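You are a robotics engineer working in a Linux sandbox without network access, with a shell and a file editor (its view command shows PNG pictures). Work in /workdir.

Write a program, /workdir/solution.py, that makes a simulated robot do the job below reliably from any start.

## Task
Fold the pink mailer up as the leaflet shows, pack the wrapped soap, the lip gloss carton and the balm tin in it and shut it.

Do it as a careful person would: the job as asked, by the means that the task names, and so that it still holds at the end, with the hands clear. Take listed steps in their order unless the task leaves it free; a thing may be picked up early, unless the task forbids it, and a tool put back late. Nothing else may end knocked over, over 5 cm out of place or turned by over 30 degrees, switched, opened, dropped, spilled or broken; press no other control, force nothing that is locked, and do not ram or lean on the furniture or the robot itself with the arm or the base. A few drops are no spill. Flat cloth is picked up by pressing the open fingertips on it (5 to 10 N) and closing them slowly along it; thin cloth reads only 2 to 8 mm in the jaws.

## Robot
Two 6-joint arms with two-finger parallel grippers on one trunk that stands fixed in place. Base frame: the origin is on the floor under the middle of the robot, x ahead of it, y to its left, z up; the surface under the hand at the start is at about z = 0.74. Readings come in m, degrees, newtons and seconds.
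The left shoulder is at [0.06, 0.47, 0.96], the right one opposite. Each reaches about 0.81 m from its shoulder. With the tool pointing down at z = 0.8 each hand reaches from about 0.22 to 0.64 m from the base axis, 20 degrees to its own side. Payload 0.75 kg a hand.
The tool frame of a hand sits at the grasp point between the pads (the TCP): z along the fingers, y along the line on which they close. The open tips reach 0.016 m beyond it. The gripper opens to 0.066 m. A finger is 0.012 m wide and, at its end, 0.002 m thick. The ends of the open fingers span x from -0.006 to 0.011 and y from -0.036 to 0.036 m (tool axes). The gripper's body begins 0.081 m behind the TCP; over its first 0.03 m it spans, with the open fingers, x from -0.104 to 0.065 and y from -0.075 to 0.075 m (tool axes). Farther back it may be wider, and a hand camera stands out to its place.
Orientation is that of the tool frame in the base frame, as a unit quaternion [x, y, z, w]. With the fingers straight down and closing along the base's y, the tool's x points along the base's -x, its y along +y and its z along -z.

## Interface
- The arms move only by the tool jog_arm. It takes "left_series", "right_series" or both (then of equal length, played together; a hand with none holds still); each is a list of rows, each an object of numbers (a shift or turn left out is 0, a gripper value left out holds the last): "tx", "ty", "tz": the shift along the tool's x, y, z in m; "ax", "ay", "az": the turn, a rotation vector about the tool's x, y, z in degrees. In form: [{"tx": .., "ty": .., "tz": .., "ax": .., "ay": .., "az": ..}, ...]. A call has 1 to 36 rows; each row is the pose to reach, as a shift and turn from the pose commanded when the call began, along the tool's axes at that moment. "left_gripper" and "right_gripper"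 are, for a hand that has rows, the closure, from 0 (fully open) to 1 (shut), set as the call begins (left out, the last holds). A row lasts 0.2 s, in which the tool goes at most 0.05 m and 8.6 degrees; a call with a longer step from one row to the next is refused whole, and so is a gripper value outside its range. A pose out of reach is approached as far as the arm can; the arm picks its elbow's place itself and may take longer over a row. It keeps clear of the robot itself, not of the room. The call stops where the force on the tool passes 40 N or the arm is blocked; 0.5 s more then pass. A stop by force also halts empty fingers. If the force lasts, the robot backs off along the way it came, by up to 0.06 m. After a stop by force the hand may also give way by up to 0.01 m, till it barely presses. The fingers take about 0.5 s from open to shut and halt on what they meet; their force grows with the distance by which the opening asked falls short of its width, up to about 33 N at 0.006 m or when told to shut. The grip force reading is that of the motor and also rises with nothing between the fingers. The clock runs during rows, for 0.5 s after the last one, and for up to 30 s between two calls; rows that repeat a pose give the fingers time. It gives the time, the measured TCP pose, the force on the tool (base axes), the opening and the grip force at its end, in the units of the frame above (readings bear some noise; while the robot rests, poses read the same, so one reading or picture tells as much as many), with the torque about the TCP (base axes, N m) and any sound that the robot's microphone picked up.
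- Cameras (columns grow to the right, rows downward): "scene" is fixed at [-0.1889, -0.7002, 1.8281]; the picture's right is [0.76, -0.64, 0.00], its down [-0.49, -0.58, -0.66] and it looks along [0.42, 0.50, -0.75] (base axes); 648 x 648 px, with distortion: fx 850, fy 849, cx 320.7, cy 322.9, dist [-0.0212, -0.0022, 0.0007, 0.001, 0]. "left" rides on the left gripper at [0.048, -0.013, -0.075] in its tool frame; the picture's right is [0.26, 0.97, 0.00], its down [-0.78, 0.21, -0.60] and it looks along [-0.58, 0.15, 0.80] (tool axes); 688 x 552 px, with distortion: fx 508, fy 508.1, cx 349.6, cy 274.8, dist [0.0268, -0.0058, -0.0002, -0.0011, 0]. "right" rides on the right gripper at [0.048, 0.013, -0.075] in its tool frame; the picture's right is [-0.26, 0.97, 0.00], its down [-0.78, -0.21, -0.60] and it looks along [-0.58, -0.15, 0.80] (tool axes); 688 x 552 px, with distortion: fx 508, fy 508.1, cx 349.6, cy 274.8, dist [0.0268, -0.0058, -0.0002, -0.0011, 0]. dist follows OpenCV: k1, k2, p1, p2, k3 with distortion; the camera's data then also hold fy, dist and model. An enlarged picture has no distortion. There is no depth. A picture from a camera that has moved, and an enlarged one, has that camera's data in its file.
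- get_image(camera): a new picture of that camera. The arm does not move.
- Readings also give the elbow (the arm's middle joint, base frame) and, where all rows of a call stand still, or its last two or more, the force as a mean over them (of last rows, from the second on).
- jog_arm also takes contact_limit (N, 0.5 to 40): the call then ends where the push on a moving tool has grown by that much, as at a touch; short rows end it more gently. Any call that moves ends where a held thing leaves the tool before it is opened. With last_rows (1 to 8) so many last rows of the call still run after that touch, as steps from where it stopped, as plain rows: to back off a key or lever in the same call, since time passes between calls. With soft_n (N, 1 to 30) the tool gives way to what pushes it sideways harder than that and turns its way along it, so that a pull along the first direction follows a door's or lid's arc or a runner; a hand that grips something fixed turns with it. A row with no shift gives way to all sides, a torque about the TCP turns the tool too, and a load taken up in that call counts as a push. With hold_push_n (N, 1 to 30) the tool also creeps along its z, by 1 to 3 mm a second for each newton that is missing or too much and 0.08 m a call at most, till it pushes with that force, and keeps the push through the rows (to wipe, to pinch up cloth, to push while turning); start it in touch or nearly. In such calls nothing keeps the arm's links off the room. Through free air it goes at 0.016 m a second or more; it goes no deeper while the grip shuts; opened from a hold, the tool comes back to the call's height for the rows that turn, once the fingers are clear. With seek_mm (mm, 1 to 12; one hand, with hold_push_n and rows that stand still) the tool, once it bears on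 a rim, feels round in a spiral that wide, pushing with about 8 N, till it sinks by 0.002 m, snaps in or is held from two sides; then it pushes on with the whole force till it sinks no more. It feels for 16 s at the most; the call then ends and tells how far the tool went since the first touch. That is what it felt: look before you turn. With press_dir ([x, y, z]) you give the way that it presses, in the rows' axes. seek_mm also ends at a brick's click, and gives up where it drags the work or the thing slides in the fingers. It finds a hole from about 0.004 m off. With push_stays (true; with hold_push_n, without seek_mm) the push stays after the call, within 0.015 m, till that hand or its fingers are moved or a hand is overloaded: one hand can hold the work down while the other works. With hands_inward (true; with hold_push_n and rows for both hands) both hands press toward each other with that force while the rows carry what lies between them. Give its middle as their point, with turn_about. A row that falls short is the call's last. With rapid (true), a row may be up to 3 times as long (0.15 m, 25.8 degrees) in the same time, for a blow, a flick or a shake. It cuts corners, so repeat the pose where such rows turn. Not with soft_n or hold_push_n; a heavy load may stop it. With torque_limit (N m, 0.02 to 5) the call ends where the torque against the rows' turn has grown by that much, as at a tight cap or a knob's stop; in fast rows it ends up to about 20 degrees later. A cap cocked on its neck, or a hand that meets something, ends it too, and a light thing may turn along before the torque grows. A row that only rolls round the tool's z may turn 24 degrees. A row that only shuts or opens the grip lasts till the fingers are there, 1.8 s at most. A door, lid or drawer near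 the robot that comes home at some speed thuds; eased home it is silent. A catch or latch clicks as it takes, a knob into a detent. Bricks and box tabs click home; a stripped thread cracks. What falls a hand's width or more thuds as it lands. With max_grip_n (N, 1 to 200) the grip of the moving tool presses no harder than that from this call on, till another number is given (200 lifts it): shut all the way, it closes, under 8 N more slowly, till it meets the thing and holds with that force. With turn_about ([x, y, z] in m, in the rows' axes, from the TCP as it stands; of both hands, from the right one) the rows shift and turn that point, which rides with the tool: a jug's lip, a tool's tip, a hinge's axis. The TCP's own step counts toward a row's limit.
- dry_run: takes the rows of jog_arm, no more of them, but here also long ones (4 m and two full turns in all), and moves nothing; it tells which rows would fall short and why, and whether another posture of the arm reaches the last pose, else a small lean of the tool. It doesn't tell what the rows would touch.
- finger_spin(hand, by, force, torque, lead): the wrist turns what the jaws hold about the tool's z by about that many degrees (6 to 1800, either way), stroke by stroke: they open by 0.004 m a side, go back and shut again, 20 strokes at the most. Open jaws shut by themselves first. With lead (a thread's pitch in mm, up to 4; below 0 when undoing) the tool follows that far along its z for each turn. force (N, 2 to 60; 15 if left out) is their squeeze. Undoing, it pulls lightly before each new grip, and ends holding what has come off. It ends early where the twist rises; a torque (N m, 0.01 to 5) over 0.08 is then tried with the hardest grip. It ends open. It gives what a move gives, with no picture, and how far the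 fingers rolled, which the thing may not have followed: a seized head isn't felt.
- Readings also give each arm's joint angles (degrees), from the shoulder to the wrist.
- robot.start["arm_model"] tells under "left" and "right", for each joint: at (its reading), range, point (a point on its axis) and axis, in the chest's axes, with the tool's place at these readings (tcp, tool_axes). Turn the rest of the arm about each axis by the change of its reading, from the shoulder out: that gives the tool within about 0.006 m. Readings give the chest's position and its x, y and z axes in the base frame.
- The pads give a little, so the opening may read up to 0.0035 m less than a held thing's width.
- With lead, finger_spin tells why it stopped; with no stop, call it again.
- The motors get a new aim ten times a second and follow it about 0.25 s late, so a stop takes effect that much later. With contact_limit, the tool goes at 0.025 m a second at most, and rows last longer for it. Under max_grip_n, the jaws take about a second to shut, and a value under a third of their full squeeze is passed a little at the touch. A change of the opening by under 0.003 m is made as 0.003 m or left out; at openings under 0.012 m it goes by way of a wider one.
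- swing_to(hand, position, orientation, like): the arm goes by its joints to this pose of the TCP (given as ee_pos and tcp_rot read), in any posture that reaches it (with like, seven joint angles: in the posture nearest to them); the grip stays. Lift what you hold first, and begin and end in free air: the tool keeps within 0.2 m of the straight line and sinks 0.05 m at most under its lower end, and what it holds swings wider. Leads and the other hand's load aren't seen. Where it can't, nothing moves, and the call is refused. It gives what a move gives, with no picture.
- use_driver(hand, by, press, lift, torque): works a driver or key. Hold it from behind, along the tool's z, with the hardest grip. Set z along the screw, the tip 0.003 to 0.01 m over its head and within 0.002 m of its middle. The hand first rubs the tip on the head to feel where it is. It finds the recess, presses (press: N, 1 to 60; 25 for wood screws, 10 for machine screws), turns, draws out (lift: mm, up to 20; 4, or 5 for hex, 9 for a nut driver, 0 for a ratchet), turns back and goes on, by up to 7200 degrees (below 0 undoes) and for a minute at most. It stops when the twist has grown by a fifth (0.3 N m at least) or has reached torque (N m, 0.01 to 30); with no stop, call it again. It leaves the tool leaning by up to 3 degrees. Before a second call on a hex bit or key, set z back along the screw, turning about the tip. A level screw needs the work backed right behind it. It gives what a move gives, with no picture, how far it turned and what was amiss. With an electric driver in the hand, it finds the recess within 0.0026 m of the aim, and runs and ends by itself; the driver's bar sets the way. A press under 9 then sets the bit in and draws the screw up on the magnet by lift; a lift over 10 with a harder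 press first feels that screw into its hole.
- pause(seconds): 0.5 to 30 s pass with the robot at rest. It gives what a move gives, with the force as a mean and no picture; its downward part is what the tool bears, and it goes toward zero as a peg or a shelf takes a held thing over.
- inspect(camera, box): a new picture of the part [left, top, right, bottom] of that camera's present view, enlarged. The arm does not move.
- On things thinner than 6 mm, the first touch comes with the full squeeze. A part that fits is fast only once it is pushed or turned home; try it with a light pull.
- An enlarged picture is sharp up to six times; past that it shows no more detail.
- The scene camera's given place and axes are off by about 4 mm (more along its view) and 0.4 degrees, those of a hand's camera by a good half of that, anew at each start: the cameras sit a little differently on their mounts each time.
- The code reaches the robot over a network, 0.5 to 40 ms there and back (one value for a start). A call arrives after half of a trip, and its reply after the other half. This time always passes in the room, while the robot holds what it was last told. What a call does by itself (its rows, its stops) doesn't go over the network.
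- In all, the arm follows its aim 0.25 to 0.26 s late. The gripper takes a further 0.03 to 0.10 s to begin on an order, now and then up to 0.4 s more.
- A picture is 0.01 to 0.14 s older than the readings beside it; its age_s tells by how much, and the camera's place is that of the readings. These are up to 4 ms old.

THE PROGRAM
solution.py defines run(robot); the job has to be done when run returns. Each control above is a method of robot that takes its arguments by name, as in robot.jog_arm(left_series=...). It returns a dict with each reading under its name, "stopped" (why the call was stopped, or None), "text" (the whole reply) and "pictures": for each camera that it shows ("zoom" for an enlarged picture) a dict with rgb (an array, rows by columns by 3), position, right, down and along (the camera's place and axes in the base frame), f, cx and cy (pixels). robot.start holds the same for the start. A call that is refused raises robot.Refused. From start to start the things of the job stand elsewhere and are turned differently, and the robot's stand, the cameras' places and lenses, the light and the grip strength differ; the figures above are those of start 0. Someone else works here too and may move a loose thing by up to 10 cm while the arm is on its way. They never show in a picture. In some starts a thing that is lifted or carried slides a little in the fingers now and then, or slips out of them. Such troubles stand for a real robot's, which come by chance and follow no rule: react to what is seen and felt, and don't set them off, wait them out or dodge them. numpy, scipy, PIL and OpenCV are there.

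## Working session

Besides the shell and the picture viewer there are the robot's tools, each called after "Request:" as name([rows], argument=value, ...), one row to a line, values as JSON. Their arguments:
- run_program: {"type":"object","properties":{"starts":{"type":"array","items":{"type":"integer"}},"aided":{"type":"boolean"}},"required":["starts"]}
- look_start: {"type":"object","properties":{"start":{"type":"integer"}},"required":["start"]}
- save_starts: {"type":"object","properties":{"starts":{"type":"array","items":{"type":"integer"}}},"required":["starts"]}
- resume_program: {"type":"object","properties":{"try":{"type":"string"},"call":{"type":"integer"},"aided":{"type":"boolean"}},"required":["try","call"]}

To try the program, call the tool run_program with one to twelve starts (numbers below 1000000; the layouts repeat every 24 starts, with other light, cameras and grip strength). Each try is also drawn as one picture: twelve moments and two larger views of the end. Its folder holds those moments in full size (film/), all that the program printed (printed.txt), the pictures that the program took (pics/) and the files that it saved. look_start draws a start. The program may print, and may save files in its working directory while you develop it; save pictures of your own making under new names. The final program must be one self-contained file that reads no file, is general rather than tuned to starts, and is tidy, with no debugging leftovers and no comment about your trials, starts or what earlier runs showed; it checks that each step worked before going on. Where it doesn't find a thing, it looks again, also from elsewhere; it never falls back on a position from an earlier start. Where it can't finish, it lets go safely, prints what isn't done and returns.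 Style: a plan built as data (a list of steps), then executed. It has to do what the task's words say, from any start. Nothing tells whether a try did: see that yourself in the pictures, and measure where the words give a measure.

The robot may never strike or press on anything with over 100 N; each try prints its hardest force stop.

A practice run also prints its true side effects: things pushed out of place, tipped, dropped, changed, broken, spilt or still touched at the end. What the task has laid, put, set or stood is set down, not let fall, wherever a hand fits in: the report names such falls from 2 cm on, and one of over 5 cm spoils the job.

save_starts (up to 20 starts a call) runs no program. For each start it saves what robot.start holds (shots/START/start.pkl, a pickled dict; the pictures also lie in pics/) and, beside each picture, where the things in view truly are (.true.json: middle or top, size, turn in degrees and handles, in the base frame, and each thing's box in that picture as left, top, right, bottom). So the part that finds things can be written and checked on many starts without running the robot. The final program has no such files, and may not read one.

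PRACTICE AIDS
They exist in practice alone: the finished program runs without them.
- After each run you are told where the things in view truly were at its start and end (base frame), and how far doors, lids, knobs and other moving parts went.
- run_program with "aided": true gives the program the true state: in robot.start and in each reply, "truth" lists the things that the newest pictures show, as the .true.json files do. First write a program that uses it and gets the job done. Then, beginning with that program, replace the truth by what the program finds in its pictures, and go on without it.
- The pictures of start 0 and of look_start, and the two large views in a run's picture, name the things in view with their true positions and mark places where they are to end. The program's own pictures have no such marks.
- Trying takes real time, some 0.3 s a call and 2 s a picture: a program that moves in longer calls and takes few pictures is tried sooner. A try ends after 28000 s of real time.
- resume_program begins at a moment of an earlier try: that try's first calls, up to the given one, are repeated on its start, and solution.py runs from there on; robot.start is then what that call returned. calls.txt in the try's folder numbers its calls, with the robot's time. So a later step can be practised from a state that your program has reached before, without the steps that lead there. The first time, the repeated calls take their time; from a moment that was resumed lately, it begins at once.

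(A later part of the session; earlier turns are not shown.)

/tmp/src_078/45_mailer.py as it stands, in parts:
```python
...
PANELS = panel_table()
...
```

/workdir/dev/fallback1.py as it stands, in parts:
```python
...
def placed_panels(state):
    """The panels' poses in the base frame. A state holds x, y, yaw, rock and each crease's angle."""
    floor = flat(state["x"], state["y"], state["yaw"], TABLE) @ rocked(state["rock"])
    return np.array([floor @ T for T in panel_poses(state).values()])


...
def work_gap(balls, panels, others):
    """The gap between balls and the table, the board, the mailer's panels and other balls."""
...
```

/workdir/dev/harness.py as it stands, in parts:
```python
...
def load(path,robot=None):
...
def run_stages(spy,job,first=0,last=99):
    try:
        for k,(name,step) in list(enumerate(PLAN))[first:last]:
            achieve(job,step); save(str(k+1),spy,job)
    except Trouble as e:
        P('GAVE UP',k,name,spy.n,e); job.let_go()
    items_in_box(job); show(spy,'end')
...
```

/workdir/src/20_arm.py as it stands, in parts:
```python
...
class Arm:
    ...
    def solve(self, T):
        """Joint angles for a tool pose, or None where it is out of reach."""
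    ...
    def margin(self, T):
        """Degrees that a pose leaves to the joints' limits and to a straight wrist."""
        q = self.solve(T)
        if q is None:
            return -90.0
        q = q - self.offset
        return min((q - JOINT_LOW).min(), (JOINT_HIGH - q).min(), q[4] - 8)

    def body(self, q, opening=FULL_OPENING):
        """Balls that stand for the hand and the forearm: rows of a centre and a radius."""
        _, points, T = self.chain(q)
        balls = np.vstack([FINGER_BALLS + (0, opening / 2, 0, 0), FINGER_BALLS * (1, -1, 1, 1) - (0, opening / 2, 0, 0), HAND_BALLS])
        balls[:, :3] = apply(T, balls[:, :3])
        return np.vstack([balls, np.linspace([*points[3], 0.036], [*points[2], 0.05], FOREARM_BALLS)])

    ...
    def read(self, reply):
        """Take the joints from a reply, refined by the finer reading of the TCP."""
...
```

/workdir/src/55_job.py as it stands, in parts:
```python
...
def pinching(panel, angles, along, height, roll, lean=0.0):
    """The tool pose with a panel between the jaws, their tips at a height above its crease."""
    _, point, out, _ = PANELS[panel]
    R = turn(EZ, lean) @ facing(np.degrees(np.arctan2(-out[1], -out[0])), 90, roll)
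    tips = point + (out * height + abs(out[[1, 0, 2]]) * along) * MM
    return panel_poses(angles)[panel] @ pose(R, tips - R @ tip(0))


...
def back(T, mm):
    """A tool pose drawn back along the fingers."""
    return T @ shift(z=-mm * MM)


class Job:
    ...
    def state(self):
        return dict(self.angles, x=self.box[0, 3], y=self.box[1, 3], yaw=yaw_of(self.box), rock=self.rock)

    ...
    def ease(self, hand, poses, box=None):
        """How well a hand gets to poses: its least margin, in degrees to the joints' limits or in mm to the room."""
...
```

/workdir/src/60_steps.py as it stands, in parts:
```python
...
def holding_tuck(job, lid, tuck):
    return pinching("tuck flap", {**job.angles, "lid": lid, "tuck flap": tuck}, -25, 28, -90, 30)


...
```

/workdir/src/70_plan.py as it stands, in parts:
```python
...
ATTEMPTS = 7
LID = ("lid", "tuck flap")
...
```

```bash
cd /workdir; for s in 121 123 127 130; do echo "== $s"; awk '/^CK 12/{f=1} f' runs/095_start$s/log.txt | cut -c1-190 | sed 's/ r:m\[[^]]*\] op[0-9]*//; s/ rock 0\/0//; s/liw=90\/[0-9]* //; s/lwto=90\/[0-9]*//' | head -32; done
```

```text
== 121
CK 12 455
#467 LOOK 0.91 1s at(372,112,-26) err(-1,-1,-0.9) l=4/0  tuf=59/60
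#467 crease_tuck done l:m[1 0 0] op30 box(-1,-0,-1,z0,t0) tuf=60
#471 (2, 78) l:m[2 2 3] op49 box(-1,-0,-1,z0,t0) tuf=68
#472 (6, 92, 34, 34) l:m[1 0 4] op47 box(-1,-0,-1,z0,t0) l=6 tuf=82
#473 (12, 105, 37, 40) l:m[ 1 -1  7] op47 box(-1,-0,-1,z0,t0) l=11 tuf=95
#474 (18, 118, 40, 52) l:m[ 2 -3  6] op47 box(-1,-0,-1,z0,t0) l=15 tuf=115
#475 (24, 122, 42, 68) l:m[2 1 4] op58 box(-1,-0,-1,z0,t0) tuf=122
#477 (36, 120, 42, 68) l:m[1 3 2] op58 box(-1,-5,0,z0,t0) l=18 tuf=130
#478 (48, 120, 42, 68) l:m[2 4 4] op58 box(-1,-7,0,z0,t0) l=26
#479 (58, 120, 42, 68) l:m[2 2 6] op59 box(-1,-7,0,z0,t0) l=36
#480 (65, 118, 39, 66) l:m[2 3 7] op59 box(-1,-7,0,z0,t0) l=43
#480 in l:m[2 3 7] op59 box(-1,-7,0,z0,t0) 
#482 down l:m[ 4 -1 20] op66 box(1,-19,0,z0,t0) l=52 tuf=124
#489 LOOK 0.86 HAND 3s at(389,162,-26) err(-2,-1,-0.7) l=23/24  tuf=77/77
#489 tuck_lid_in done l:m[ 0 -1 -0] op66 box(-3,-1,-1,z0,t0) l=24 tuf=77
#489 TROUBLE tuck lid in did not come out right l:m[ 0 -1 -0] op66 box(-3,-1,-1,z0,t0) 
#493 LOOK 0.87 HAND 11s at(389,162,-26) err(-2,-1,-0.8) l=23/24  rlwi=91/96 tuf=77/77
#497 (2, 78) l:m[ 0  0 -1] op49 box(-3,-1,-1,z0,t0) l=26
#498 (6, 92, 34, 34) l:m[ 1 -0 -2] op46 box(-3,-1,-1,z0,t0) 
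#499 (12, 105, 37, 40) l:m[ 2 -2  2] op46 box(-3,-1,-1,z0,t0) l=32
#500 (18, 118, 40, 52) l:m[ 1 -4  2] op48 box(-3,10,0,z0,t0) l=44
#501 (24, 122, 42, 68) l:m[ 1 -3  2] op58 box(-3,17,0,z0,t0) l=50
#503 (36, 120, 42, 68) l:m[-0 -2  0] op58 box(-2,20,1,z0,t0) l=57
#504 (48, 120, 42, 68) l:m[-0 -2  0] op58 box(-2,20,1,z0,t0) l=64 tuf=79
#505 (58, 120, 42, 68) l:m[-0 -1  0] op58 box(-3,21,1,z0,t0) l=68 tuf=84
#506 (65, 118, 39, 66) l:m[-1  0  0] op58 box(-3,21,1,z0,t0) l=72
#506 in l:m[-1  0  0] op58 box(-3,21,1,z0,t0) 
#508 down l:m[ 0 -1  3] op66 box(0,11,-1,z0,t0) l=86 tuf=58
#515 LOOK 0.69 HAND 11s at(402,187,-26) err(-3,-1,-0.7) l=48/48  rlwi=90/96 tuf=71/72
#515 tuck_lid_in done l:m[-0 -0 -2] op66 box(-4,-1,-1,z0,t0) l=48 tuf=72
#515 TROUBLE tuck lid in did not come out right l:m[-0 -0 -2] op66 box(-4,-1,-1,z0,t0) 
== 123
CK 12 374
#386 LOOK 0.91 1s at(383,119,-26) err(-1,1,-0.7) bw=84/89 l=6/-1  tuf=57/59
#386 crease_tuck done l:m[0 1 0] op30 box(-2,1,-1,z0,t0) tuf=59
#390 (2, 78) l:m[0 0 4] op49 box(-2,1,-1,z0,t0) tuf=64
#391 (6, 92, 34, 34) l:m[ 0 -1  5] op47 box(-2,1,-1,z0,t0) l=5 tuf=80
#392 (12, 105, 37, 40) l:m[ 0 -2  9] op47 box(-2,1,-1,z0,t0) l=11 tuf=94
#393 (18, 118, 40, 52) l:m[ 1 -7  8] op47 box(-1,1,-1,z0,t0) l=20 tuf=116
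#394 (24, 122, 42, 68) l:m[ 1 -6  7] op59 box(-1,2,-1,z0,t0) 
#396 (36, 120, 42, 68) l:m[ 2 -2  9] op60 box(0,4,-1,z0,t0) l=24
#397 (48, 120, 42, 68) l:m[ 1 -3  9] op60 box(0,4,-1,z0,t0) l=36
#398 (58, 120, 42, 68) l:m[ 1 -5  8] op60 box(0,4,-1,z0,t0) l=47
#399 (65, 118, 39, 66) l:m[ 1 -3  8] op60 box(0,4,-1,z0,t0) l=53
#399 in l:m[ 1 -3  8] op60 box(0,4,-1,z0,t0) 
STOP 401 stopped in row 7 (left hand): the force on the tool passed its limit at 41 N (the readings
#403 TROUBLE the left hand was stopped l:m[ 0 -0  0] op66 box(-1,3,-1,z0,t0) l=69 tuf=75
#410 LOOK 0.78 HAND 10s at(387,120,-27) err(-3,0,-0.1) l=39/39  tuf=67/69
#414 braced l:m[0 0 4] op66 box(-4,1,-0,z0,t0) l=38 tuf=69
#416 under l:m[-5 -5 -2] op0 box(1,7,-4,z6,t4) tuf=75
#417 back l:m[ 0 -2  3] op0 box(10,16,-10,z0,t0) bw=89 l=-3 tuf=55
#427 LOOK 0.93 HAND 3s at(411,130,-41) err(-3,-1,-0.2) l=20/21  rlwi=93/97 tuf=57/56
#427 reopen_lid done l:m[-1 -0  0] op66 box(-3,-2,0,z0,t0) bw=91 l=21
#431 (2, 78) l:m[-1 -1 -2] op48 box(-3,-2,0,z0,t0) tuf=60
#432 (6, 92, 34, 34) l:m[-0  1  1] op46 box(-3,-2,0,z0,t0) 
#433 (12, 105, 37, 40) l:m[ 0 -1  5] op46 box(-3,-2,0,z0,t0) l=31
#434 (18, 118, 40, 52) l:m[-0 -3  0] op49 box(-2,13,1,z0,t0) l=47
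#435 (24, 122, 42, 68) l:m[ 0 -4  1] op58 box(-2,15,1,z0,t0) l=53
#437 (36, 120, 42, 68) l:m[1 2 2] op57 box(-2,18,0,z0,t0) l=61
#438 (48, 120, 42, 68) l:m[ 0  1 -1] op57 box(-2,18,0,z0,t0) l=73
#439 (58, 120, 42, 68) l:m[-0 -2  0] op57 box(-2,18,0,z0,t0) l=79
#440 (65, 118, 39, 66) l:m[-0 -2  0] op57 box(-2,18,0,z0,t0) l=81 tuf=63
#440 in l:m[-0 -2  0] op57 box(-2,18,0,z0,t0) 
#442 down l:m[-0 -0  5] op66 box(-3,17,0,z0,t0) l=86 tuf=51
== 127
CK 12 419
#431 LOOK 0.91 1s at(373,104,-27) err(1,-1,-0.5)  tuf=60/60
#431 crease_tuck done l:m[ 1  1 -0] op30 box(2,-1,-1,z0,t0) tuf=60
#435 (2, 78) l:m[-1 -1  1] op49 box(2,-1,-1,z0,t0) l=4 tuf=73
#436 (6, 92, 34, 34) l:m[-1 -1  4] op47 box(2,-1,-1,z0,t0) l=8 tuf=85
#437 (12, 105, 37, 40) l:m[-0 -2  5] op47 box(2,-1,-1,z0,t0) l=14 tuf=99
#438 (18, 118, 40, 52) l:m[ 1 -3  5] op47 box(2,-1,-1,z0,t0) l=17 tuf=116
#439 (24, 122, 42, 68) l:m[ 1 -1  9] op59 box(2,-1,-1,z0,t0) 
#441 (36, 120, 42, 68) l:m[ 2 -3  9] op58 box(2,-1,-1,z0,t0) l=30
#442 (48, 120, 42, 68) l:m[ 1 -4  9] op57 box(2,-1,-1,z0,t0) l=41
#443 (58, 120, 42, 68) l:m[ 1 -5  9] op57 box(2,-1,-1,z0,t0) l=52
#444 (65, 118, 39, 66) l:m[ 1 -2  5] op60 box(1,1,-1,z0,t0) l=58
#444 in l:m[ 1 -2  5] op60 box(1,1,-1,z0,t0) 
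#446 down l:m[-1 -1  1] op66 box(0,-3,-1,z0,t0) l=87 tuf=93
#453 LOOK 0.86 HAND 11s at(373,101,-27) err(-1,1,-0.6) l=88/90 
#453 tuck_lid_in done l:m[ 0 -0  1] op66 box(-1,1,-1,z0,t0) l=90
#453 TROUBLE tuck lid in did not come out right l:m[ 0 -0  1] op66 box(-1,1,-1,z0,t0) 
#457 LOOK 0.85 HAND 3s at(372,100,-27) err(-1,1,-0.5) l=88/90 
#461 braced l:m[1 1 3] op66 box(-1,3,0,z0,t0) tuf=90
NOTE 462 ["left hand out of reach, approached as far as the arm can: row 28 (row 28: the arm would meet the robot's body; short by 0.003 m and 0.0 degrees)"]
NOTE 464 ["left hand out of reach, approached as far as the arm can: row 1 (row 1: the arm would meet the robot's body; short by 0.005 m and 0.0 degrees)"]
#465 under l:m[-1  0 -1] op0 box(-1,3,0,z1,t0) 
NOTE 466 ["left hand out of reach, approached as far as the arm can: row 1 (row 1: the arm would meet the robot's body; short by 0.009 m and 0.0 degrees)"]
#467 TROUBLE the left hand was stopped l:m[-1  0 -0] op0 box(-1,3,0,z1,t0) 
#477 LOOK 0.84 HAND 11s at(373,102,-27) err(-1,1,0.1) l=89/90 
#481 braced l:m[0 0 4] op66 box(-2,2,0,z0,t0) 
NOTE 482 ["left hand out of reach, approached as far as the arm can: row 28 (row 28: the arm would meet the robot's body; short by 0.003 m and 0.0 degrees)"]
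NOTE 484 ["left hand out of reach, approached as far as the arm can: row 1 (row 1: the arm would meet the robot's body; short by 0.005 m and 0.0 degrees)"]
#485 under l:m[-1  0 -1] op0 box(-2,2,0,z1,t0) 
NOTE 486 ["left hand out of reach, approached as far as the arm can: row 1 (row 1: the arm would meet the robot's body; short by 0.009 m and 0.0 degrees)"]
#487 TROUBLE the left hand was stopped l:m[ 0 -0  0] op0 box(-2,2,0,z1,t0) 
#497 LOOK 0.83 HAND 12s at(374,103,-27) err(-1,1,-0.4) l=89/90 
== 130
CK 12 395
#407 LOOK 0.91 1s at(348,105,-27) err(-1,1,0.2)  tuf=65/60
#407 crease_tuck done l:m[1 1 0] op30 box(-2,1,0,z0,t0) tuf=60
#411 (2, 78) l:m[0 0 4] op49 box(-2,1,0,z0,t0) l=4 tuf=68
#412 (6, 92, 34, 34) l:m[0 0 5] op46 box(-2,1,0,z0,t0) l=8 tuf=82
#413 (12, 105, 37, 40) l:m[ 1 -1  6] op46 box(-2,1,0,z0,t0) l=14 tuf=96
#414 (18, 118, 40, 52) l:m[ 1 -2  5] op46 box(-2,1,0,z0,t0) l=19 tuf=115
#415 (24, 122, 42, 68) l:m[1 0 8] op58 box(-2,1,0,z0,t0) 
#417 (36, 120, 42, 68) l:m[1 2 2] op57 box(-2,-3,0,z0,t0) l=29 rlwi=90 tuf=127
#418 (48, 120, 42, 68) l:m[2 2 3] op58 box(-2,-3,0,z0,t0) l=41
#419 (58, 120, 42, 68) l:m[1 1 4] op58 box(-2,-3,0,z0,t0) l=52
#420 (65, 118, 39, 66) l:m[1 2 5] op58 box(-2,-3,0,z0,t0) l=57
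#420 in l:m[1 2 5] op58 box(-2,-3,0,z0,t0) 
#422 down l:m[ 2 -0 18] op66 box(-0,-10,-1,z0,t0) l=66 tuf=114
#429 LOOK 0.74 HAND 11s at(344,97,-29) err(-3,-0,-0.7) l=40/39  tuf=74/75
#429 tuck_lid_in done l:m[-0  0  0] op66 box(-3,-0,-1,z0,t0) l=39 tuf=75
#429 TROUBLE tuck lid in did not come out right l:m[-0  0  0] op66 box(-3,-0,-1,z0,t0) 
#433 LOOK 0.72 HAND 11s at(344,97,-29) err(-3,-0,-0.6) l=40/39  tuf=74/75
#437 braced l:m[1 0 3] op66 box(-4,1,0,z0,t0) 
#439 under l:m[-6 -2 -2] op0 box(6,12,-8,z7,t4) llwi=98 tuf=78
#440 back l:m[ 1 -1  2] op0 box(12,18,-12,z1,t0) l=23 tuf=60
#450 LOOK 0.89 HAND 3s at(369,107,-42) err(-2,-1,-0.1) l=29/30 llwi=86/98  tuf=60/60
#450 reopen_lid done l:m[-1 -1  0] op66 box(-2,-1,-0,z0,t0) l=30
#450 TROUBLE reopen lid did not come out right l:m[-1 -1  0] op66 box(-2,-1,-0,z0,t0) 
#454 LOOK 0.88 HAND 3s at(369,106,-42) err(-2,-1,-0.1) l=29/30 llwi=86/98  tuf=60/60
#458 braced l:m[ 2 -0  2] op66 box(-3,-1,-0,z0,t0) fw=90
#460 under l:m[-1 -3 -1] op0 box(-0,1,-1,z1,t0) 
#461 back l:m[-1 -2 -1] op0 box(4,8,-6,z1,t0) bw=89 l=-17 tuf=51
#471 LOOK 0.88 HAND 3s at(381,108,-48) err(-2,-1,-0.1) l=-4/-2  tuf=60/60
#471 reopen_lid done l:m[ 0  1 -2] op66 box(-2,-1,-0,z0,t0) l=-2 tuf=60
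#475 (2, 78) l:m[1 0 4] op49 box(-2,-1,-0,z0,t0) l=4 tuf=70
#476 (6, 92, 34, 34) l:m[-0 -1  4] op46 box(-2,-1,-0,z0,t0) l=9 tuf=84
```

```bash
cd /workdir; cat src/46_sight.py
```

```text
# ---------------------------------------------------------------- seeing the folded mailer

POSE_SLACK = {"x": 0.03, "y": 0.03, "yaw": 10}
PANEL_SIDES = {name: ConvexHull(panel[3]).equations for name, panel in PANELS.items()}


def rocked(degrees):
    """The mailer's pose when it is tipped back about the crease of its back wall."""
    R, point = turn(EX, -degrees), np.array([0, 0.0595, 0])
    return pose(R, point - R @ point)


def placed_panels(state):
    """The panels' poses in the base frame. A state holds x, y, yaw, rock and each crease's angle."""
    floor = flat(state["x"], state["y"], state["yaw"], TABLE) @ rocked(state["rock"])
    return np.array([floor @ T for T in panel_poses(state).values()])


def panel_edges():
    """Points on the panels' outlines: their panels, places and directions."""
    parts = [along_polygon(panel[3], 5 * MM, 3 * MM) for panel in PANELS.values()]
    owner = np.concatenate([np.full(len(points), k) for k, (points, _) in enumerate(parts)])
    return owner, *(np.insert(np.vstack(rows), 2, 0, 1) for rows in zip(*parts))


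EDGE_OWNER, EDGE_POINTS, EDGE_ALONG = panel_edges()


def carry(poses, points):
    """Points, each taken along by its own pose."""
    return np.einsum("nij,nj->ni", poses[:, :3, :3], points) + poses[:, :3, 3]


def first_hit(poses, rays):
    """For rays from the origin: the first panel that they meet (-1 if none), and at what multiple of their length."""
    nearest, which = np.full(len(rays), np.inf), np.full(len(rays), -1)
    for k, (T, sides) in enumerate(zip(poses, PANEL_SIDES.values())):
        eye, ways = inv(T)[:3, 3], rays @ T[:3, :3]
        far = (CARD * (eye[2] > 0) - eye[2]) / (ways[:, 2] + 1e-12)
        hit = (((eye + far[:, None] * ways)[:, :2] @ sides[:, :2].T + sides[:, 2]).max(1) < 0) & (far < nearest) & (far > 0)
        nearest[hit], which[hit] = far[hit], k
    return which, nearest


class Sight:
    """A picture, with its camera's true pose, to which the mailer's model is fitted."""

    def __init__(self, picture, camera, balls=()):
        self.picture, self.seeing = picture, inv(camera)
        pink_map(picture)
        self.logs = np.log(cv2.GaussianBlur(picture["rgb"].astype(np.float32), (0, 0), 1.1) + 20)
        rows, columns = np.indices(picture["light"].shape)
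        rays = np.dstack([columns - picture["cx"], rows - picture["cy"], np.full(rows.shape, picture["f"])]) @ camera[:3, :3].T
        over_stand = camera[0, 3] + rays[..., 0] * (STAND_Z - camera[2, 3]) / np.minimum(rays[..., 2], -1)
        self.free = (over_stand > STAND_X + 0.008).astype(np.float32)
        for *centre, radius in balls:
            point = apply(self.seeing, centre)
            size = int((radius + 0.012) * picture["f"] / point[2])
            cv2.circle(self.free, np.clip(pixels(picture, point), -5000, 5000).astype(int).tolist(), size, 0, -1)
        self.trust = self.free * np.clip((picture["light"] - 0.13) / 0.12, 0, 1)
        self.card = (np.clip((picture["hue"] - 0.6) / 0.25, -1, 1) * self.trust).astype(np.float32)

    def ignore_fingers(self, mount):
        """Leave out the open fingers before a hand's camera."""
        for side in (-1, 1):
            corners = np.array([(x, side * y, z) for z, xs, ys in ((18, (-4, 10), (31, 38)), (-35, (-24, 22), (35, 60))) for x in xs for y in ys])
            outline = np.clip(pixels(self.picture, apply(inv(mount), corners * MM)), -3000, 3000).astype(np.int32)
            cv2.fillConvexPoly(self.free, cv2.convexHull(outline), 0)

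    def shape(self, poses):
        """The part of the picture that the panels cover."""
        mask = np.zeros(self.card.shape, np.uint8)
        for T, (*_, outline) in zip(poses, PANELS.values()):
            corners = pixels(self.picture, apply(T, np.insert(outline, 2, CARD * (T[:3, 2] @ T[:3, 3] < 0), 1)))
            cv2.fillPoly(mask, [np.round(np.clip(corners, -3000, 3000) * 8).astype(np.int32)], 1, shift=3)
        return mask

    def edges(self, poses):
        """The edges that show: panels, points on them, picture places, outward normals, and which are the rim."""
        toward = np.einsum("ki,ki->k", poses[:, :3, 2], poses[:, :3, 3]) / np.linalg.norm(poses[:, :3, 3], axis=1)
        own = poses[EDGE_OWNER]
        local = EDGE_POINTS + np.outer(toward[EDGE_OWNER] < 0, CARD * EZ)
        points = carry(own, local)
        at = pixels(self.picture, points)
        normal = (pixels(self.picture, carry(own, local + 1e-4 * EDGE_ALONG)) - at)[:, ::-1] * (1, -1)
        normal *= np.sign(toward[EDGE_OWNER, None]) / (np.linalg.norm(normal, axis=1, keepdims=True) + 1e-12)
        beside = points + np.insert(normal, 2, 0, 1) * 3 * MM
        which, far = first_hit(poses, np.vstack([points, beside]))
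        behind, beyond = which[len(at):], far[len(at):]
        step = np.einsum("ni,ni->n", own[:, :3, 2], beside * np.minimum(beyond, 9)[:, None] - points)
        same = (abs(np.einsum("ni,ni->n", own[:, :3, 2], poses[behind, :3, 2])) > 0.93) & (abs(step) < 2.5 * MM)
        shown = (far[:len(at)] > 0.9975) & (beyond > 0.99) & ~same & (abs(toward[EDGE_OWNER]) > 0.06)
        shown &= in_view(self.picture, at, 8) & (sample(self.free, at[None])[0] > 0.9)
        return EDGE_OWNER[shown], local[shown], at[shown], normal[shown], behind[shown] < 0

    def contrast(self, at, normal, steps):
        """How fast the colour changes across edges, at steps along their normals."""
        places, along = at[:, None] + steps[:, None] * normal[:, None], normal[:, None, ::-1] * (1, -1)
        change = sum(sample(self.logs, places + k * along + normal[:, None]) - sample(self.logs, places + k * along - normal[:, None])
                     for k in (-3, 0, 3))
        return np.linalg.norm(change, axis=2) / 3

    def merit(self, state):
        """How well a state explains the card's area and its inner edges, in square pixels."""
        poses = self.seeing @ placed_panels(state)
        _, _, at, normal, rim = self.edges(poses)
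        merit = float((self.card * self.shape(poses)).sum())
        if (~rim).any():
            strength = self.contrast(at[~rim], normal[~rim], np.array([-2.0, 0, 2])).max(1)
            merit += 30 * (np.minimum(strength / 0.14, 1) - 0.45).sum()
        return merit

    def match(self, state, span):
        """Where the model's edges are seen, within a span of pixels."""
        owner, local, at, normal, rim = self.edges(self.seeing @ placed_panels(state))
        if not len(at):
            return owner, local, at, normal, rim
        steps = np.arange(-span, span + 0.01, 0.5)
        places = at[:, None] + steps[:, None] * normal[:, None]
        pink = sample(self.picture["hue"], places) - 0.6
        leaves = (pink > 0) & (np.roll(pink, -1, 1) <= 0) & (steps < span) & (sample(self.trust, places) > 0.5)
        strength = self.contrast(at, normal, steps)
        peaks = (strength == ndimage.maximum_filter1d(strength, 5)) & (strength > 0.07) & (abs(steps) < span)
        worth = np.where(rim[:, None], leaves, peaks * np.minimum(strength, 0.3)) * np.exp(-(steps / span) ** 2)
        found = worth.max(1) > 0
        seen = at + (steps[worth.argmax(1)] + 0.25 * rim)[:, None] * normal
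        return owner[found], local[found], seen[found], normal[found], rim[found]

    def refine(self, state, slack, spans):
        """Fit the quantities named in slack, each held to its present value as loosely as given."""
        names, scale = list(slack), np.array(list(slack.values()), float)
        start, x = np.array([state[name] for name in names]), np.zeros(len(slack))

        def moved(x):
            return {**state, **dict(zip(names, start + x * scale))}

        def misses(x):
            points = carry((self.seeing @ placed_panels(moved(x)))[owner], local)
            return ((pixels(self.picture, points) - seen) * normal).sum(1) / max(span / 4, 1)
        for span in spans:
            owner, local, seen, normal, rim = self.match(moved(x), span)
            for _ in range(2):
                miss = misses(x)
                J = np.array([misses(x + 0.01 * step) - miss for step in np.eye(len(x))]) / 0.01
                weight = np.where(rim, 0.3, 0.12) / (1 + miss ** 2)
                x = x - np.linalg.solve(J * weight @ J.T + np.eye(len(x)), J * weight @ miss + x)
        return moved(x)

    def locate(self, state, reach, turns):
        """The place and yaw, near those of a state, at which the model covers the card best."""
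        step, best = 4, (-np.inf, state)
        middle = np.array([state["x"], state["y"], TABLE + 0.03])
        J = (pixels(self.picture, apply(self.seeing, middle + np.eye(3)[:2] * MM)) - pixels(self.picture, apply(self.seeing, middle))) / MM
        pad = int(reach * abs(J).max() / step) + 1
        card = cv2.copyMakeBorder(cv2.resize(self.card, None, fx=1 / step, fy=1 / step, interpolation=cv2.INTER_AREA),
                                  pad, pad, pad, pad, cv2.BORDER_CONSTANT)
        for yaw in state["yaw"] + np.array(turns):
            mask = self.shape(self.seeing @ placed_panels({**state, "yaw": yaw})).astype(np.float32)
            fit = cv2.matchTemplate(card, cv2.resize(mask, None, fx=1 / step, fy=1 / step, interpolation=cv2.INTER_AREA), cv2.TM_CCORR)
            x, y = middle[:2] + (np.array(cv2.minMaxLoc(fit)[3]) - pad) * step @ np.linalg.inv(J)
            best = max(best, (fit.max(), {**state, "x": x, "y": y, "yaw": yaw}), key=lambda option: option[0])
        return best[1]

    def fit(self, state, loose, doubtful):
        """The best state near a given one. Loose angles are refined, doubtful ones searched over their whole range."""
        slack = {**POSE_SLACK, **dict.fromkeys(loose, 3), **dict.fromkeys(doubtful, 12)}

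        def polished(state):
            for name in doubtful:
                other = max(({**state, name: angle} for angle in range(-20, 125, 5)), key=self.merit)
                state = other if self.merit(other) > self.merit(state) + 12 * abs(other[name] - state[name]) ** 0.8 else state
            return self.refine(state, slack, (12, 8, 5, 3, 3))
        options = [state, self.locate(state, 0.13, range(-32, 33, 4))]
        return polished(max((polished(self.refine(option, slack, (16, 10))) for option in options), key=self.merit))

    def agreement(self, state):
        """The share of the model's rim that is seen where the model has it; less if much of it is hidden."""
        poses = self.seeing @ placed_panels(state)
        shape, rim = self.shape(poses), self.edges(poses)[4].sum()
        shown = (shape * self.free).sum() / (shape.sum() + 1)
        return self.match(state, 3)[4].sum() / max(rim, 80) * min(1, shown / 0.6)

    def interpret(self, expected, earlier, loose, doubtful):
        """The state that the picture shows: near the expected one, unless another is clearly better."""
        def worth(state):
            return self.merit(state) * (1 + 0.3 * self.agreement(state))
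        state = self.fit(expected, loose, doubtful)
        for start in (state, earlier):
            if self.agreement(state) < 0.85:
                other = self.fit(start, loose, sorted({"rock", *doubtful, *loose}))
                state = other if worth(other) - worth(state) > 0.04 * abs(worth(state)) else state
        return state
```

```bash
cd /workdir; grep -n -A16 "^def load" dev/harness.py | cut -c1-200; grep -n -A22 "^def run_stages" dev/harness.py | cut -c1-200; ls runs/095_start121 | head -30; head -3 runs/095_start121/calls.txt | cut -c1-200; grep -h "^CK 12" runs/095_start*/log.txt | tr '\n' ';'
```

```text
49:def load(path,robot=None):
50-    n,o=pickle.load(open('/workdir/runs/'+path,'rb'))
51-    def build(o):
52-        if isinstance(o,tuple) and len(o)==3 and isinstance(o[0],str) and o[0]=='OBJ':
53-            x=object.__new__(globals()[o[1]]); x.__dict__.update({k:build(v) for k,v in o[2].items()}); return x
54-        if isinstance(o,dict): return {k:build(v) for k,v in o.items()}
55-        return o
56-    o=build(o)
57-    if robot is None: return o
58-    rig=(o if isinstance(o,Rig) else o.rig); rig.__dict__.setdefault('adrift',set())
59-    if not isinstance(o,Rig): o.__dict__.setdefault('last_seen',o.state()); o.__dict__.setdefault('watched',())
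60-    spy=Spy(robot,n); (o if isinstance(o,Rig) else o.rig).robot=spy
61-    spy.start=dict(spy.start,pictures={'scene':o.scene0})
62-    return spy,o
63-def miss(rig,h):
64-    a=rig.arms[h]; return (a.tool()[:3,3]-a.tool(a.aim)[:3,3])*1000
65-def put(R,p,point):
238:def run_stages(spy,job,first=0,last=99):
239-    try:
240-        for k,(name,step) in list(enumerate(PLAN))[first:last]:
241-            achieve(job,step); save(str(k+1),spy,job)
242-    except Trouble as e:
243-        P('GAVE UP',k,name,spy.n,e); job.let_go()
244-    items_in_box(job); show(spy,'end')
245-def begin(robot):
246-    spy=Spy(robot); rig=Rig(spy); B,camera=survey(rig)
247-    if 'pink mailer' in spy.now: rig.C=B@inv(true_box(spy)); P('cal',rig.cal[0],round(rig.cal[1],2),(B[:3,3]-true_box(spy)[:3,3])*1000,B[:2,3]*1000,round(yaw_of(B)),out=not QUIET)
248-    else: rig.C=np.eye(4)
249-    job=Job(rig,B,camera); job.scene0={k:v for k,v in spy.start['pictures']['scene'].items() if k not in('pink','hue','light')}; save('0',spy,job)
250-    return spy,job
251-def dev_packed(job,view):
252-    spy=job.rig.robot
253-    if spy is None: return
254-    pickle.dump(dict(pic=view[0],camera=view[1],box=job.box,C=job.rig.C,truth=spy.now),open(f'packed_{spy.n}.pkl','wb'))
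255-    P(f'#{spy.n} PACKED',sorted(job.packed),*[f"{k}{(apply(inv(job.box)@job.rig.C,spy.now[n]['centre'])*1000).round()}{wrap(spy.now[n]['yaw']-yaw_of(job.box)-90,180):.0f}/{spy.now[n]['tilt']}" for
256-Job.dev_packed=dev_packed
257-def dev_held(job,item,grasp,tag):
258-    spy=job.rig.robot
259-    if spy is None: return
260-    arm=job.rig.arms['right']; pic,cam=job.hand_picture('right'); G=grasp@inv(fingertip((4,0,GRIP_HEIGHT),grasp[:3,:3]))
calls.txt
ck_0.pkl
ck_1.pkl
ck_10.pkl
ck_11.pkl
ck_12.pkl
ck_13.pkl
ck_2.pkl
ck_3.pkl
ck_4.pkl
ck_5.pkl
ck_6.pkl
ck_7.pkl
ck_8.pkl
ck_9.pkl
film
film.png
held_carton_over_423.pkl
held_soap_over_394.pkl
held_tin_over_446.pkl
log.txt
look_0056.pkl
look_0066.pkl
look_0085.pkl
look_0086.pkl
look_0105.pkl
look_0125.pkl
look_0136.pkl
look_0151.pkl
look_0161.pkl
1 0.8 s swing_to
2 1.5 s swing_to
3 6.1 s jog_arm
CK 12 428;CK 12 455;CK 12 433;CK 12 374;CK 12 400;CK 12 426;CK 12 410;CK 12 419;CK 12 422;CK 12 455;CK 12 395;CK 12 439;
```

```bash
cd /workdir; cat src/47_ways.py; grep -n -A8 "^def facing" src/10_geometry.py; cat dev/lib.py | cut -c1-160 | head -30
```

```text
# ---------------------------------------------------------------- ways through free air

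BOARD_Y, BOARD_Z, CLEARANCE = -0.02, 0.765, 0.025
LEAST_ROOM = (0.585, 0.65)


def free_bounds(blank):
    """How far ahead and aside the room counts as free; the leaflet stands behind the blank."""
    return np.maximum(LEAST_ROOM, blank[:2, 3] + (0.275, 0.53))


def room_gap(arm, balls, bounds):
    """The gap between an arm's balls and the robot's stand, its shoulder and the bounds of the room."""
    x, y, z, radius = np.moveaxis(balls, -1, 0)
    shoulder = np.hypot(x - arm.shoulder[0], y - arm.shoulder[1]) - 0.085
    shoulder[..., 1 - FOREARM_BALLS:] = 1
    gaps = np.maximum(x - STAND_X, z - STAND_Z), shoulder, bounds[0] + 0.25 * (z - TABLE) - x, bounds[1] - abs(y)
    return (np.min(gaps, 0) - radius).min(-1)


def work_gap(balls, panels, others):
    """The gap between balls and the table, the board, the mailer's panels and other balls."""
    centres, radius = balls[..., :3], balls[..., 3]
    gaps = [centres[..., 2] - TABLE, np.maximum(centres[..., 1] - BOARD_Y, centres[..., 2] - BOARD_Z),
            (np.linalg.norm(centres[..., None, :] - others[:, :3], axis=-1) - others[:, 3]).min(-1)]
    for name, T in panels.items():
        points, sides = apply(inv(T), centres), PANEL_SIDES[name]
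        beside = np.maximum((points[..., :2] @ sides[:, :2].T + sides[:, 2]).max(-1), 0)
        gaps.append(np.hypot(beside, points[..., 2] - CARD / 2) - CARD / 2)
    return (np.min(gaps, 0) - radius).min(-1)


def find_way(arm, goal, gap, middle):
    """Poses that lead a hand to a goal by even turns of its joints, as clear as the way's ends allow.

    The gaps are a function of rows of joint angles; detours lead up and away from the given middle."""
    ends, stops = [arm.tool(arm.aim), goal], [parked(arm.name)]
    for T in ends:
        away = unit((T[:3, 3] - middle) * (1, 1, 0) + 1e-6)
        upright = facing(np.degrees(np.arctan2(*(T[:3, 3] - arm.shoulder)[1::-1])), 0)
        upright = upright @ turn(EZ, yaw_of(upright.T @ T[:3, :3]))
        for draw, out in ((0, 0), (0.04, 0), (0.08, 0), (0.03, 0.05)):
            for rise, share in ((0, 0), (0.05, 0), (0.11, 0), (0.11, 0.5), (0.19, 0), (0.19, 0.7)):
                place = T[:3, 3] - draw * T[:3, 2] + out * away + rise * EZ
                stops.append(pose(blend(T, pose(upright), share)[:3, :3], place))
    stops = ends + [T for T in stops if arm.margin(T) > 6 and arm.solve(T)[2] < 150]
    joints = np.array([arm.aim] + [arm.solve(T) for T in stops[1:]])
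    lengths = np.linalg.norm((joints[:, None] - joints) * (7, 7, 6, 2.5, 3.5, 1.5), axis=2) * MM
    costs, tested, at_ends = lengths + 0.03, np.zeros(lengths.shape, bool), gap(joints[:2])
    for _ in range(300):
        before, way = dijkstra(costs, indices=0, return_predecessors=True)[1], [1]
        while way[0]:
            way.insert(0, before[way[0]])
        legs = [leg for leg in zip(way, way[1:]) if not tested[leg]]
        if not legs:
            break
        for i, j in legs:
            rows = np.linspace(joints[i], joints[j], int(lengths[i, j] / 0.02) + 3)
            places = np.array([arm.tool(q)[:3, 3] for q in rows])
            allowed = [at + 0.2 * np.linalg.norm(places - T[:3, 3], axis=1)[:, None] for at, T in zip(at_ends, ends)]
            lack = np.maximum(np.minimum(CLEARANCE, np.min(allowed, 0)) - gap(rows), 0).max()
            costs[i, j] += 15 * lack + 2500 * lack ** 2
            tested[i, j] = True
    return [stops[k] for k in way[1:]]
93:def facing(heading, tilt, roll=0.0):
94-    """Tool axes: fingers tilted from straight down toward a heading, then rolled.
95-
96-    With no roll the jaws close along a level line and the camera is underneath."""
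97-    return turn(EZ, heading) @ turn(EY, 180 - tilt) @ turn(EZ, roll)
98-
99-
import glob,os,sys
_src=''.join(open(f).read() for f in sorted(glob.glob('/workdir/src/[1-8]*.py')))
exec(compile(_src,'src','exec'))
import pickle,json
np.set_printoptions(suppress=True, linewidth=200, precision=1)
def load_pic(path):
    path=path.replace('.png','').replace('.json','')
    d=json.load(open(path+'.json')); d['rgb']=cv2.imread(path+'.png')[:,:,::-1].copy(); return d
def truth(n):
    out={}
    for f in glob.glob(f'/workdir/shots/{n}/pics/*.true.json'):
        for t in json.load(open(f))['things']: out[t['name']]=t
    return out
_h=open('/workdir/dev/harness.py').read().replace("LOG=open('log.txt','w')","LOG=open(os.devnull,'w')")
exec(compile(_h,'harness','exec'))
exec(compile(open('/workdir/dev/coll.py').read(),'coll','exec'))
ARMS={h:Arm(h) for h in HANDS}
```

```bash
cd /workdir; cat > /tmp/e4.py <<'E'
import glob
def run(robot):
    s=open('/tmp/which2').read().split()
    for f in sorted(glob.glob(f'/workdir/runs/{s[0]}/ck_{s[1]}.pkl')):
        f=f[len('/workdir/runs/'):]
        r=load(f).rig.reply
        if abs(r['time_s']-robot.start['time_s'])<8 and np.allclose(r['left_joint angles'],robot.start['left_joint angles'],atol=.25) and np.allclose(r['right_joint angles'],robot.start['right_joint angles'],atol=.25): break
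    else: raise SystemExit('no ck')
    spy,job=load(f,robot)
    global ATTEMPTS; ATTEMPTS=int(s[3])
    run_stages(spy,job,int(s[1]),int(s[2]))
E
cat > /tmp/t.py <<'E'
import sys; sys.path.insert(0,'/workdir/dev')
from lib import *
for n in (121,123,130,127,122,128):
    job=load(f'095_start{n}/ck_12.pkl')
    print(n,job.rig.reply['time_s'],job.rig.reply['left_joint angles'],[round(job.ease('left',[holding_tuck(job,l,t)])) for l,t in ((-2,60),(-2,104),(-10,116),(-15,122),(-20,124))], {k:round(v) for k,v in job.angles.items() if 'wing' in k or k in LID or k=='back wall'})
    arm=job.rig.arms['left']
    for l,t in ((-2,104),(-10,116),(-15,122),(-20,124)):
        T=job.box@holding_tuck(job,l,t); b=arm.body(arm.solve(T),0)[10:]
        st={**job.state(),'lid':l,'tuck flap':t}
        P_=dict(zip(PANELS,placed_panels(st)))
        print('   ',l,t,round(work_gap(b,P_,np.array([[9,9,9,0.]]))*1000),end='')
    print()
E
python3 /tmp/t.py
```

```text
121 1025.2 [-1.3, -18.3, 0.0, 120.1, 4.8, 75.8, 2.4] [43, 17, 15, 9, 16] {'back wall': 86, 'lid': 2, 'tuck flap': 5, 'left lid wing': 90, 'right lid wing': 98}
    -2 104 16    -10 116 10    -15 122 6    -20 124 5
123 871.0 [-1.9, -17.0, 0.0, 120.3, 2.6, 81.9, -2.3] [42, 14, 13, 13, 16] {'back wall': 84, 'lid': 5, 'tuck flap': 7, 'left lid wing': 93, 'right lid wing': 99}
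    -2 104 18    -10 116 12    -15 122 8    -20 124 7
130 926.4 [59.7, -30.7, 0.0, 124.0, 1.2, 87.3, 1.9] [38, 12, 7, 1, 9] {'back wall': 89, 'lid': 1, 'tuck flap': -3, 'left lid wing': 92, 'right lid wing': 96}
    -2 104 15    -10 116 7    -15 122 4    -20 124 5
127 981.7 [-0.7, -16.6, 0.0, 119.8, 2.6, 76.5, -0.1] [40, 15, 3, -2, 6] {'back wall': 90, 'lid': -3, 'tuck flap': 3, 'left lid wing': 90, 'right lid wing': 97}
    -2 104 13    -10 116 6    -15 122 3    -20 124 5
122 966.3 [-0.7, -17.2, 0.0, 120.5, 2.9, 75.9, -0.8] [35, -2, -2, 3, 5] {'back wall': 96, 'lid': -10, 'tuck flap': 8, 'left lid wing': 90, 'right lid wing': 94}
    -2 104 4    -10 116 -1    -15 122 -3    -20 124 -1
128 969.6 [0.8, -17.9, 0.0, 119.8, -0.1, 75.2, -2.1] [38, 11, -4, -10, -1] {'back wall': 92, 'lid': -6, 'tuck flap': 5, 'left lid wing': 90, 'right lid wing': 96}
    -2 104 10    -10 116 3    -15 122 1    -20 124 2
```

```bash
cd /workdir; cat > /tmp/t.py <<'E'
import sys; sys.path.insert(0,'/workdir/dev')
from lib import *
jobs=[load(f'095_start{n}/ck_12.pkl') for n in (121,123,130,127,122,128,126,131)]
for job in jobs: job.angles['back wall']=90
for along,lean in ((-25,30),(-25,20),(-25,38),(-25,45),(-35,38),(-15,38),(-15,45)):
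  for l,t in ((-12,118),(-20,120)):
    out=[]
    for job in jobs:
        arm=job.rig.arms['left']
        H=lambda l,t:pinching("tuck flap", {**job.angles, "lid": l, "tuck flap": t}, along, 28, -90, lean)
        way=[back(H(0,0),45),H(0,0)]+[H(l*s,t*s) for s in np.linspace(0,1,7)]
        T=job.box@H(l,t); q=arm.solve(T); b=arm.body(q,0)[10:]
        P_=dict(zip(PANELS,placed_panels({**job.state(),'lid':l,'tuck flap':t})))
        out.append(f"{min(arm.margin(job.box@w) for w in way):.0f}/{job.ease('left',way):.0f}/{work_gap(b,P_,np.array([[9,9,9,0.]]))*1000:.0f}")
    print(along,lean,l,t,*out,q.round())
E
python3 /tmp/t.py
```

```text
-25 30 -12 118 13/2/5 9/3/5 11/3/6 14/3/6 15/4/4 14/3/5 14/3/5 12/2/5 [ 71.  51.  93. -88. 108.  45.]
-25 30 -20 120 18/18/7 13/13/9 15/15/8 18/18/7 19/19/7 18/18/7 18/18/7 17/17/7 [ 70.  48.  96. -85. 104.  49.]
-25 20 -12 118 7/7/11 2/2/12 4/-1/12 7/7/11 8/8/11 7/-2/11 7/7/11 6/6/11 [ 69.  56.  83. -84. 115.  42.]
-25 20 -20 120 11/11/9 6/6/10 9/9/10 12/12/9 12/12/9 12/12/9 11/11/9 10/10/9 [ 68.  52.  86. -80. 111.  45.]
-25 38 -12 118 19/7/2 14/7/3 16/8/3 19/8/3 20/6/2 19/7/3 19/7/3 17/7/2 [ 72.  48. 102. -92. 103.  48.]
-25 38 -20 120 21/21/3 18/18/3 20/20/3 20/20/3 20/20/3 20/20/3 21/21/3 22/22/3 [ 71.  44. 104. -90.  99.  52.]
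-25 45 -12 118 15/12/-1 18/12/-0 18/12/-1 14/13/-1 13/11/-1 14/12/-1 15/12/-2 15/11/-1 [ 72.  45. 108. -96.  99.  51.]
-25 45 -20 120 15/15/-2 19/19/-1 18/18/-2 14/14/-2 13/13/-2 14/14/-2 15/15/-3 15/15/-2 [ 71.  41. 111. -95.  95.  55.]
-35 38 -12 118 18/7/2 13/7/2 15/8/3 19/8/3 19/6/1 18/7/2 18/7/2 17/7/2 [ 73.  47. 103. -91. 104.  50.]
-35 38 -20 120 21/21/5 17/17/6 20/20/5 20/20/5 20/20/5 20/20/5 21/21/5 21/21/5 [ 72.  44. 106. -89. 100.  53.]
-15 38 -12 118 19/7/1 14/7/3 16/8/2 20/8/1 19/6/1 19/7/1 19/7/0 18/7/1 [ 71.  48. 100. -93. 103.  47.]
-15 38 -20 120 21/21/0 18/18/2 20/20/1 20/20/0 20/20/-0 20/20/-0 21/21/-1 22/22/0 [ 70.  45. 102. -91.  99.  51.]
-15 45 -12 118 15/12/-3 18/12/-3 17/12/-3 14/13/-4 13/11/-3 14/12/-3 14/12/-3 15/11/-3 [ 71.  45. 107. -97.  99.  50.]
-15 45 -20 120 15/15/-4 19/19/-4 17/17/-5 14/14/-5 13/13/-4 14/14/-4 14/14/-4 15/15/-4 [ 70.  42. 109. -96.  95.  54.]
```

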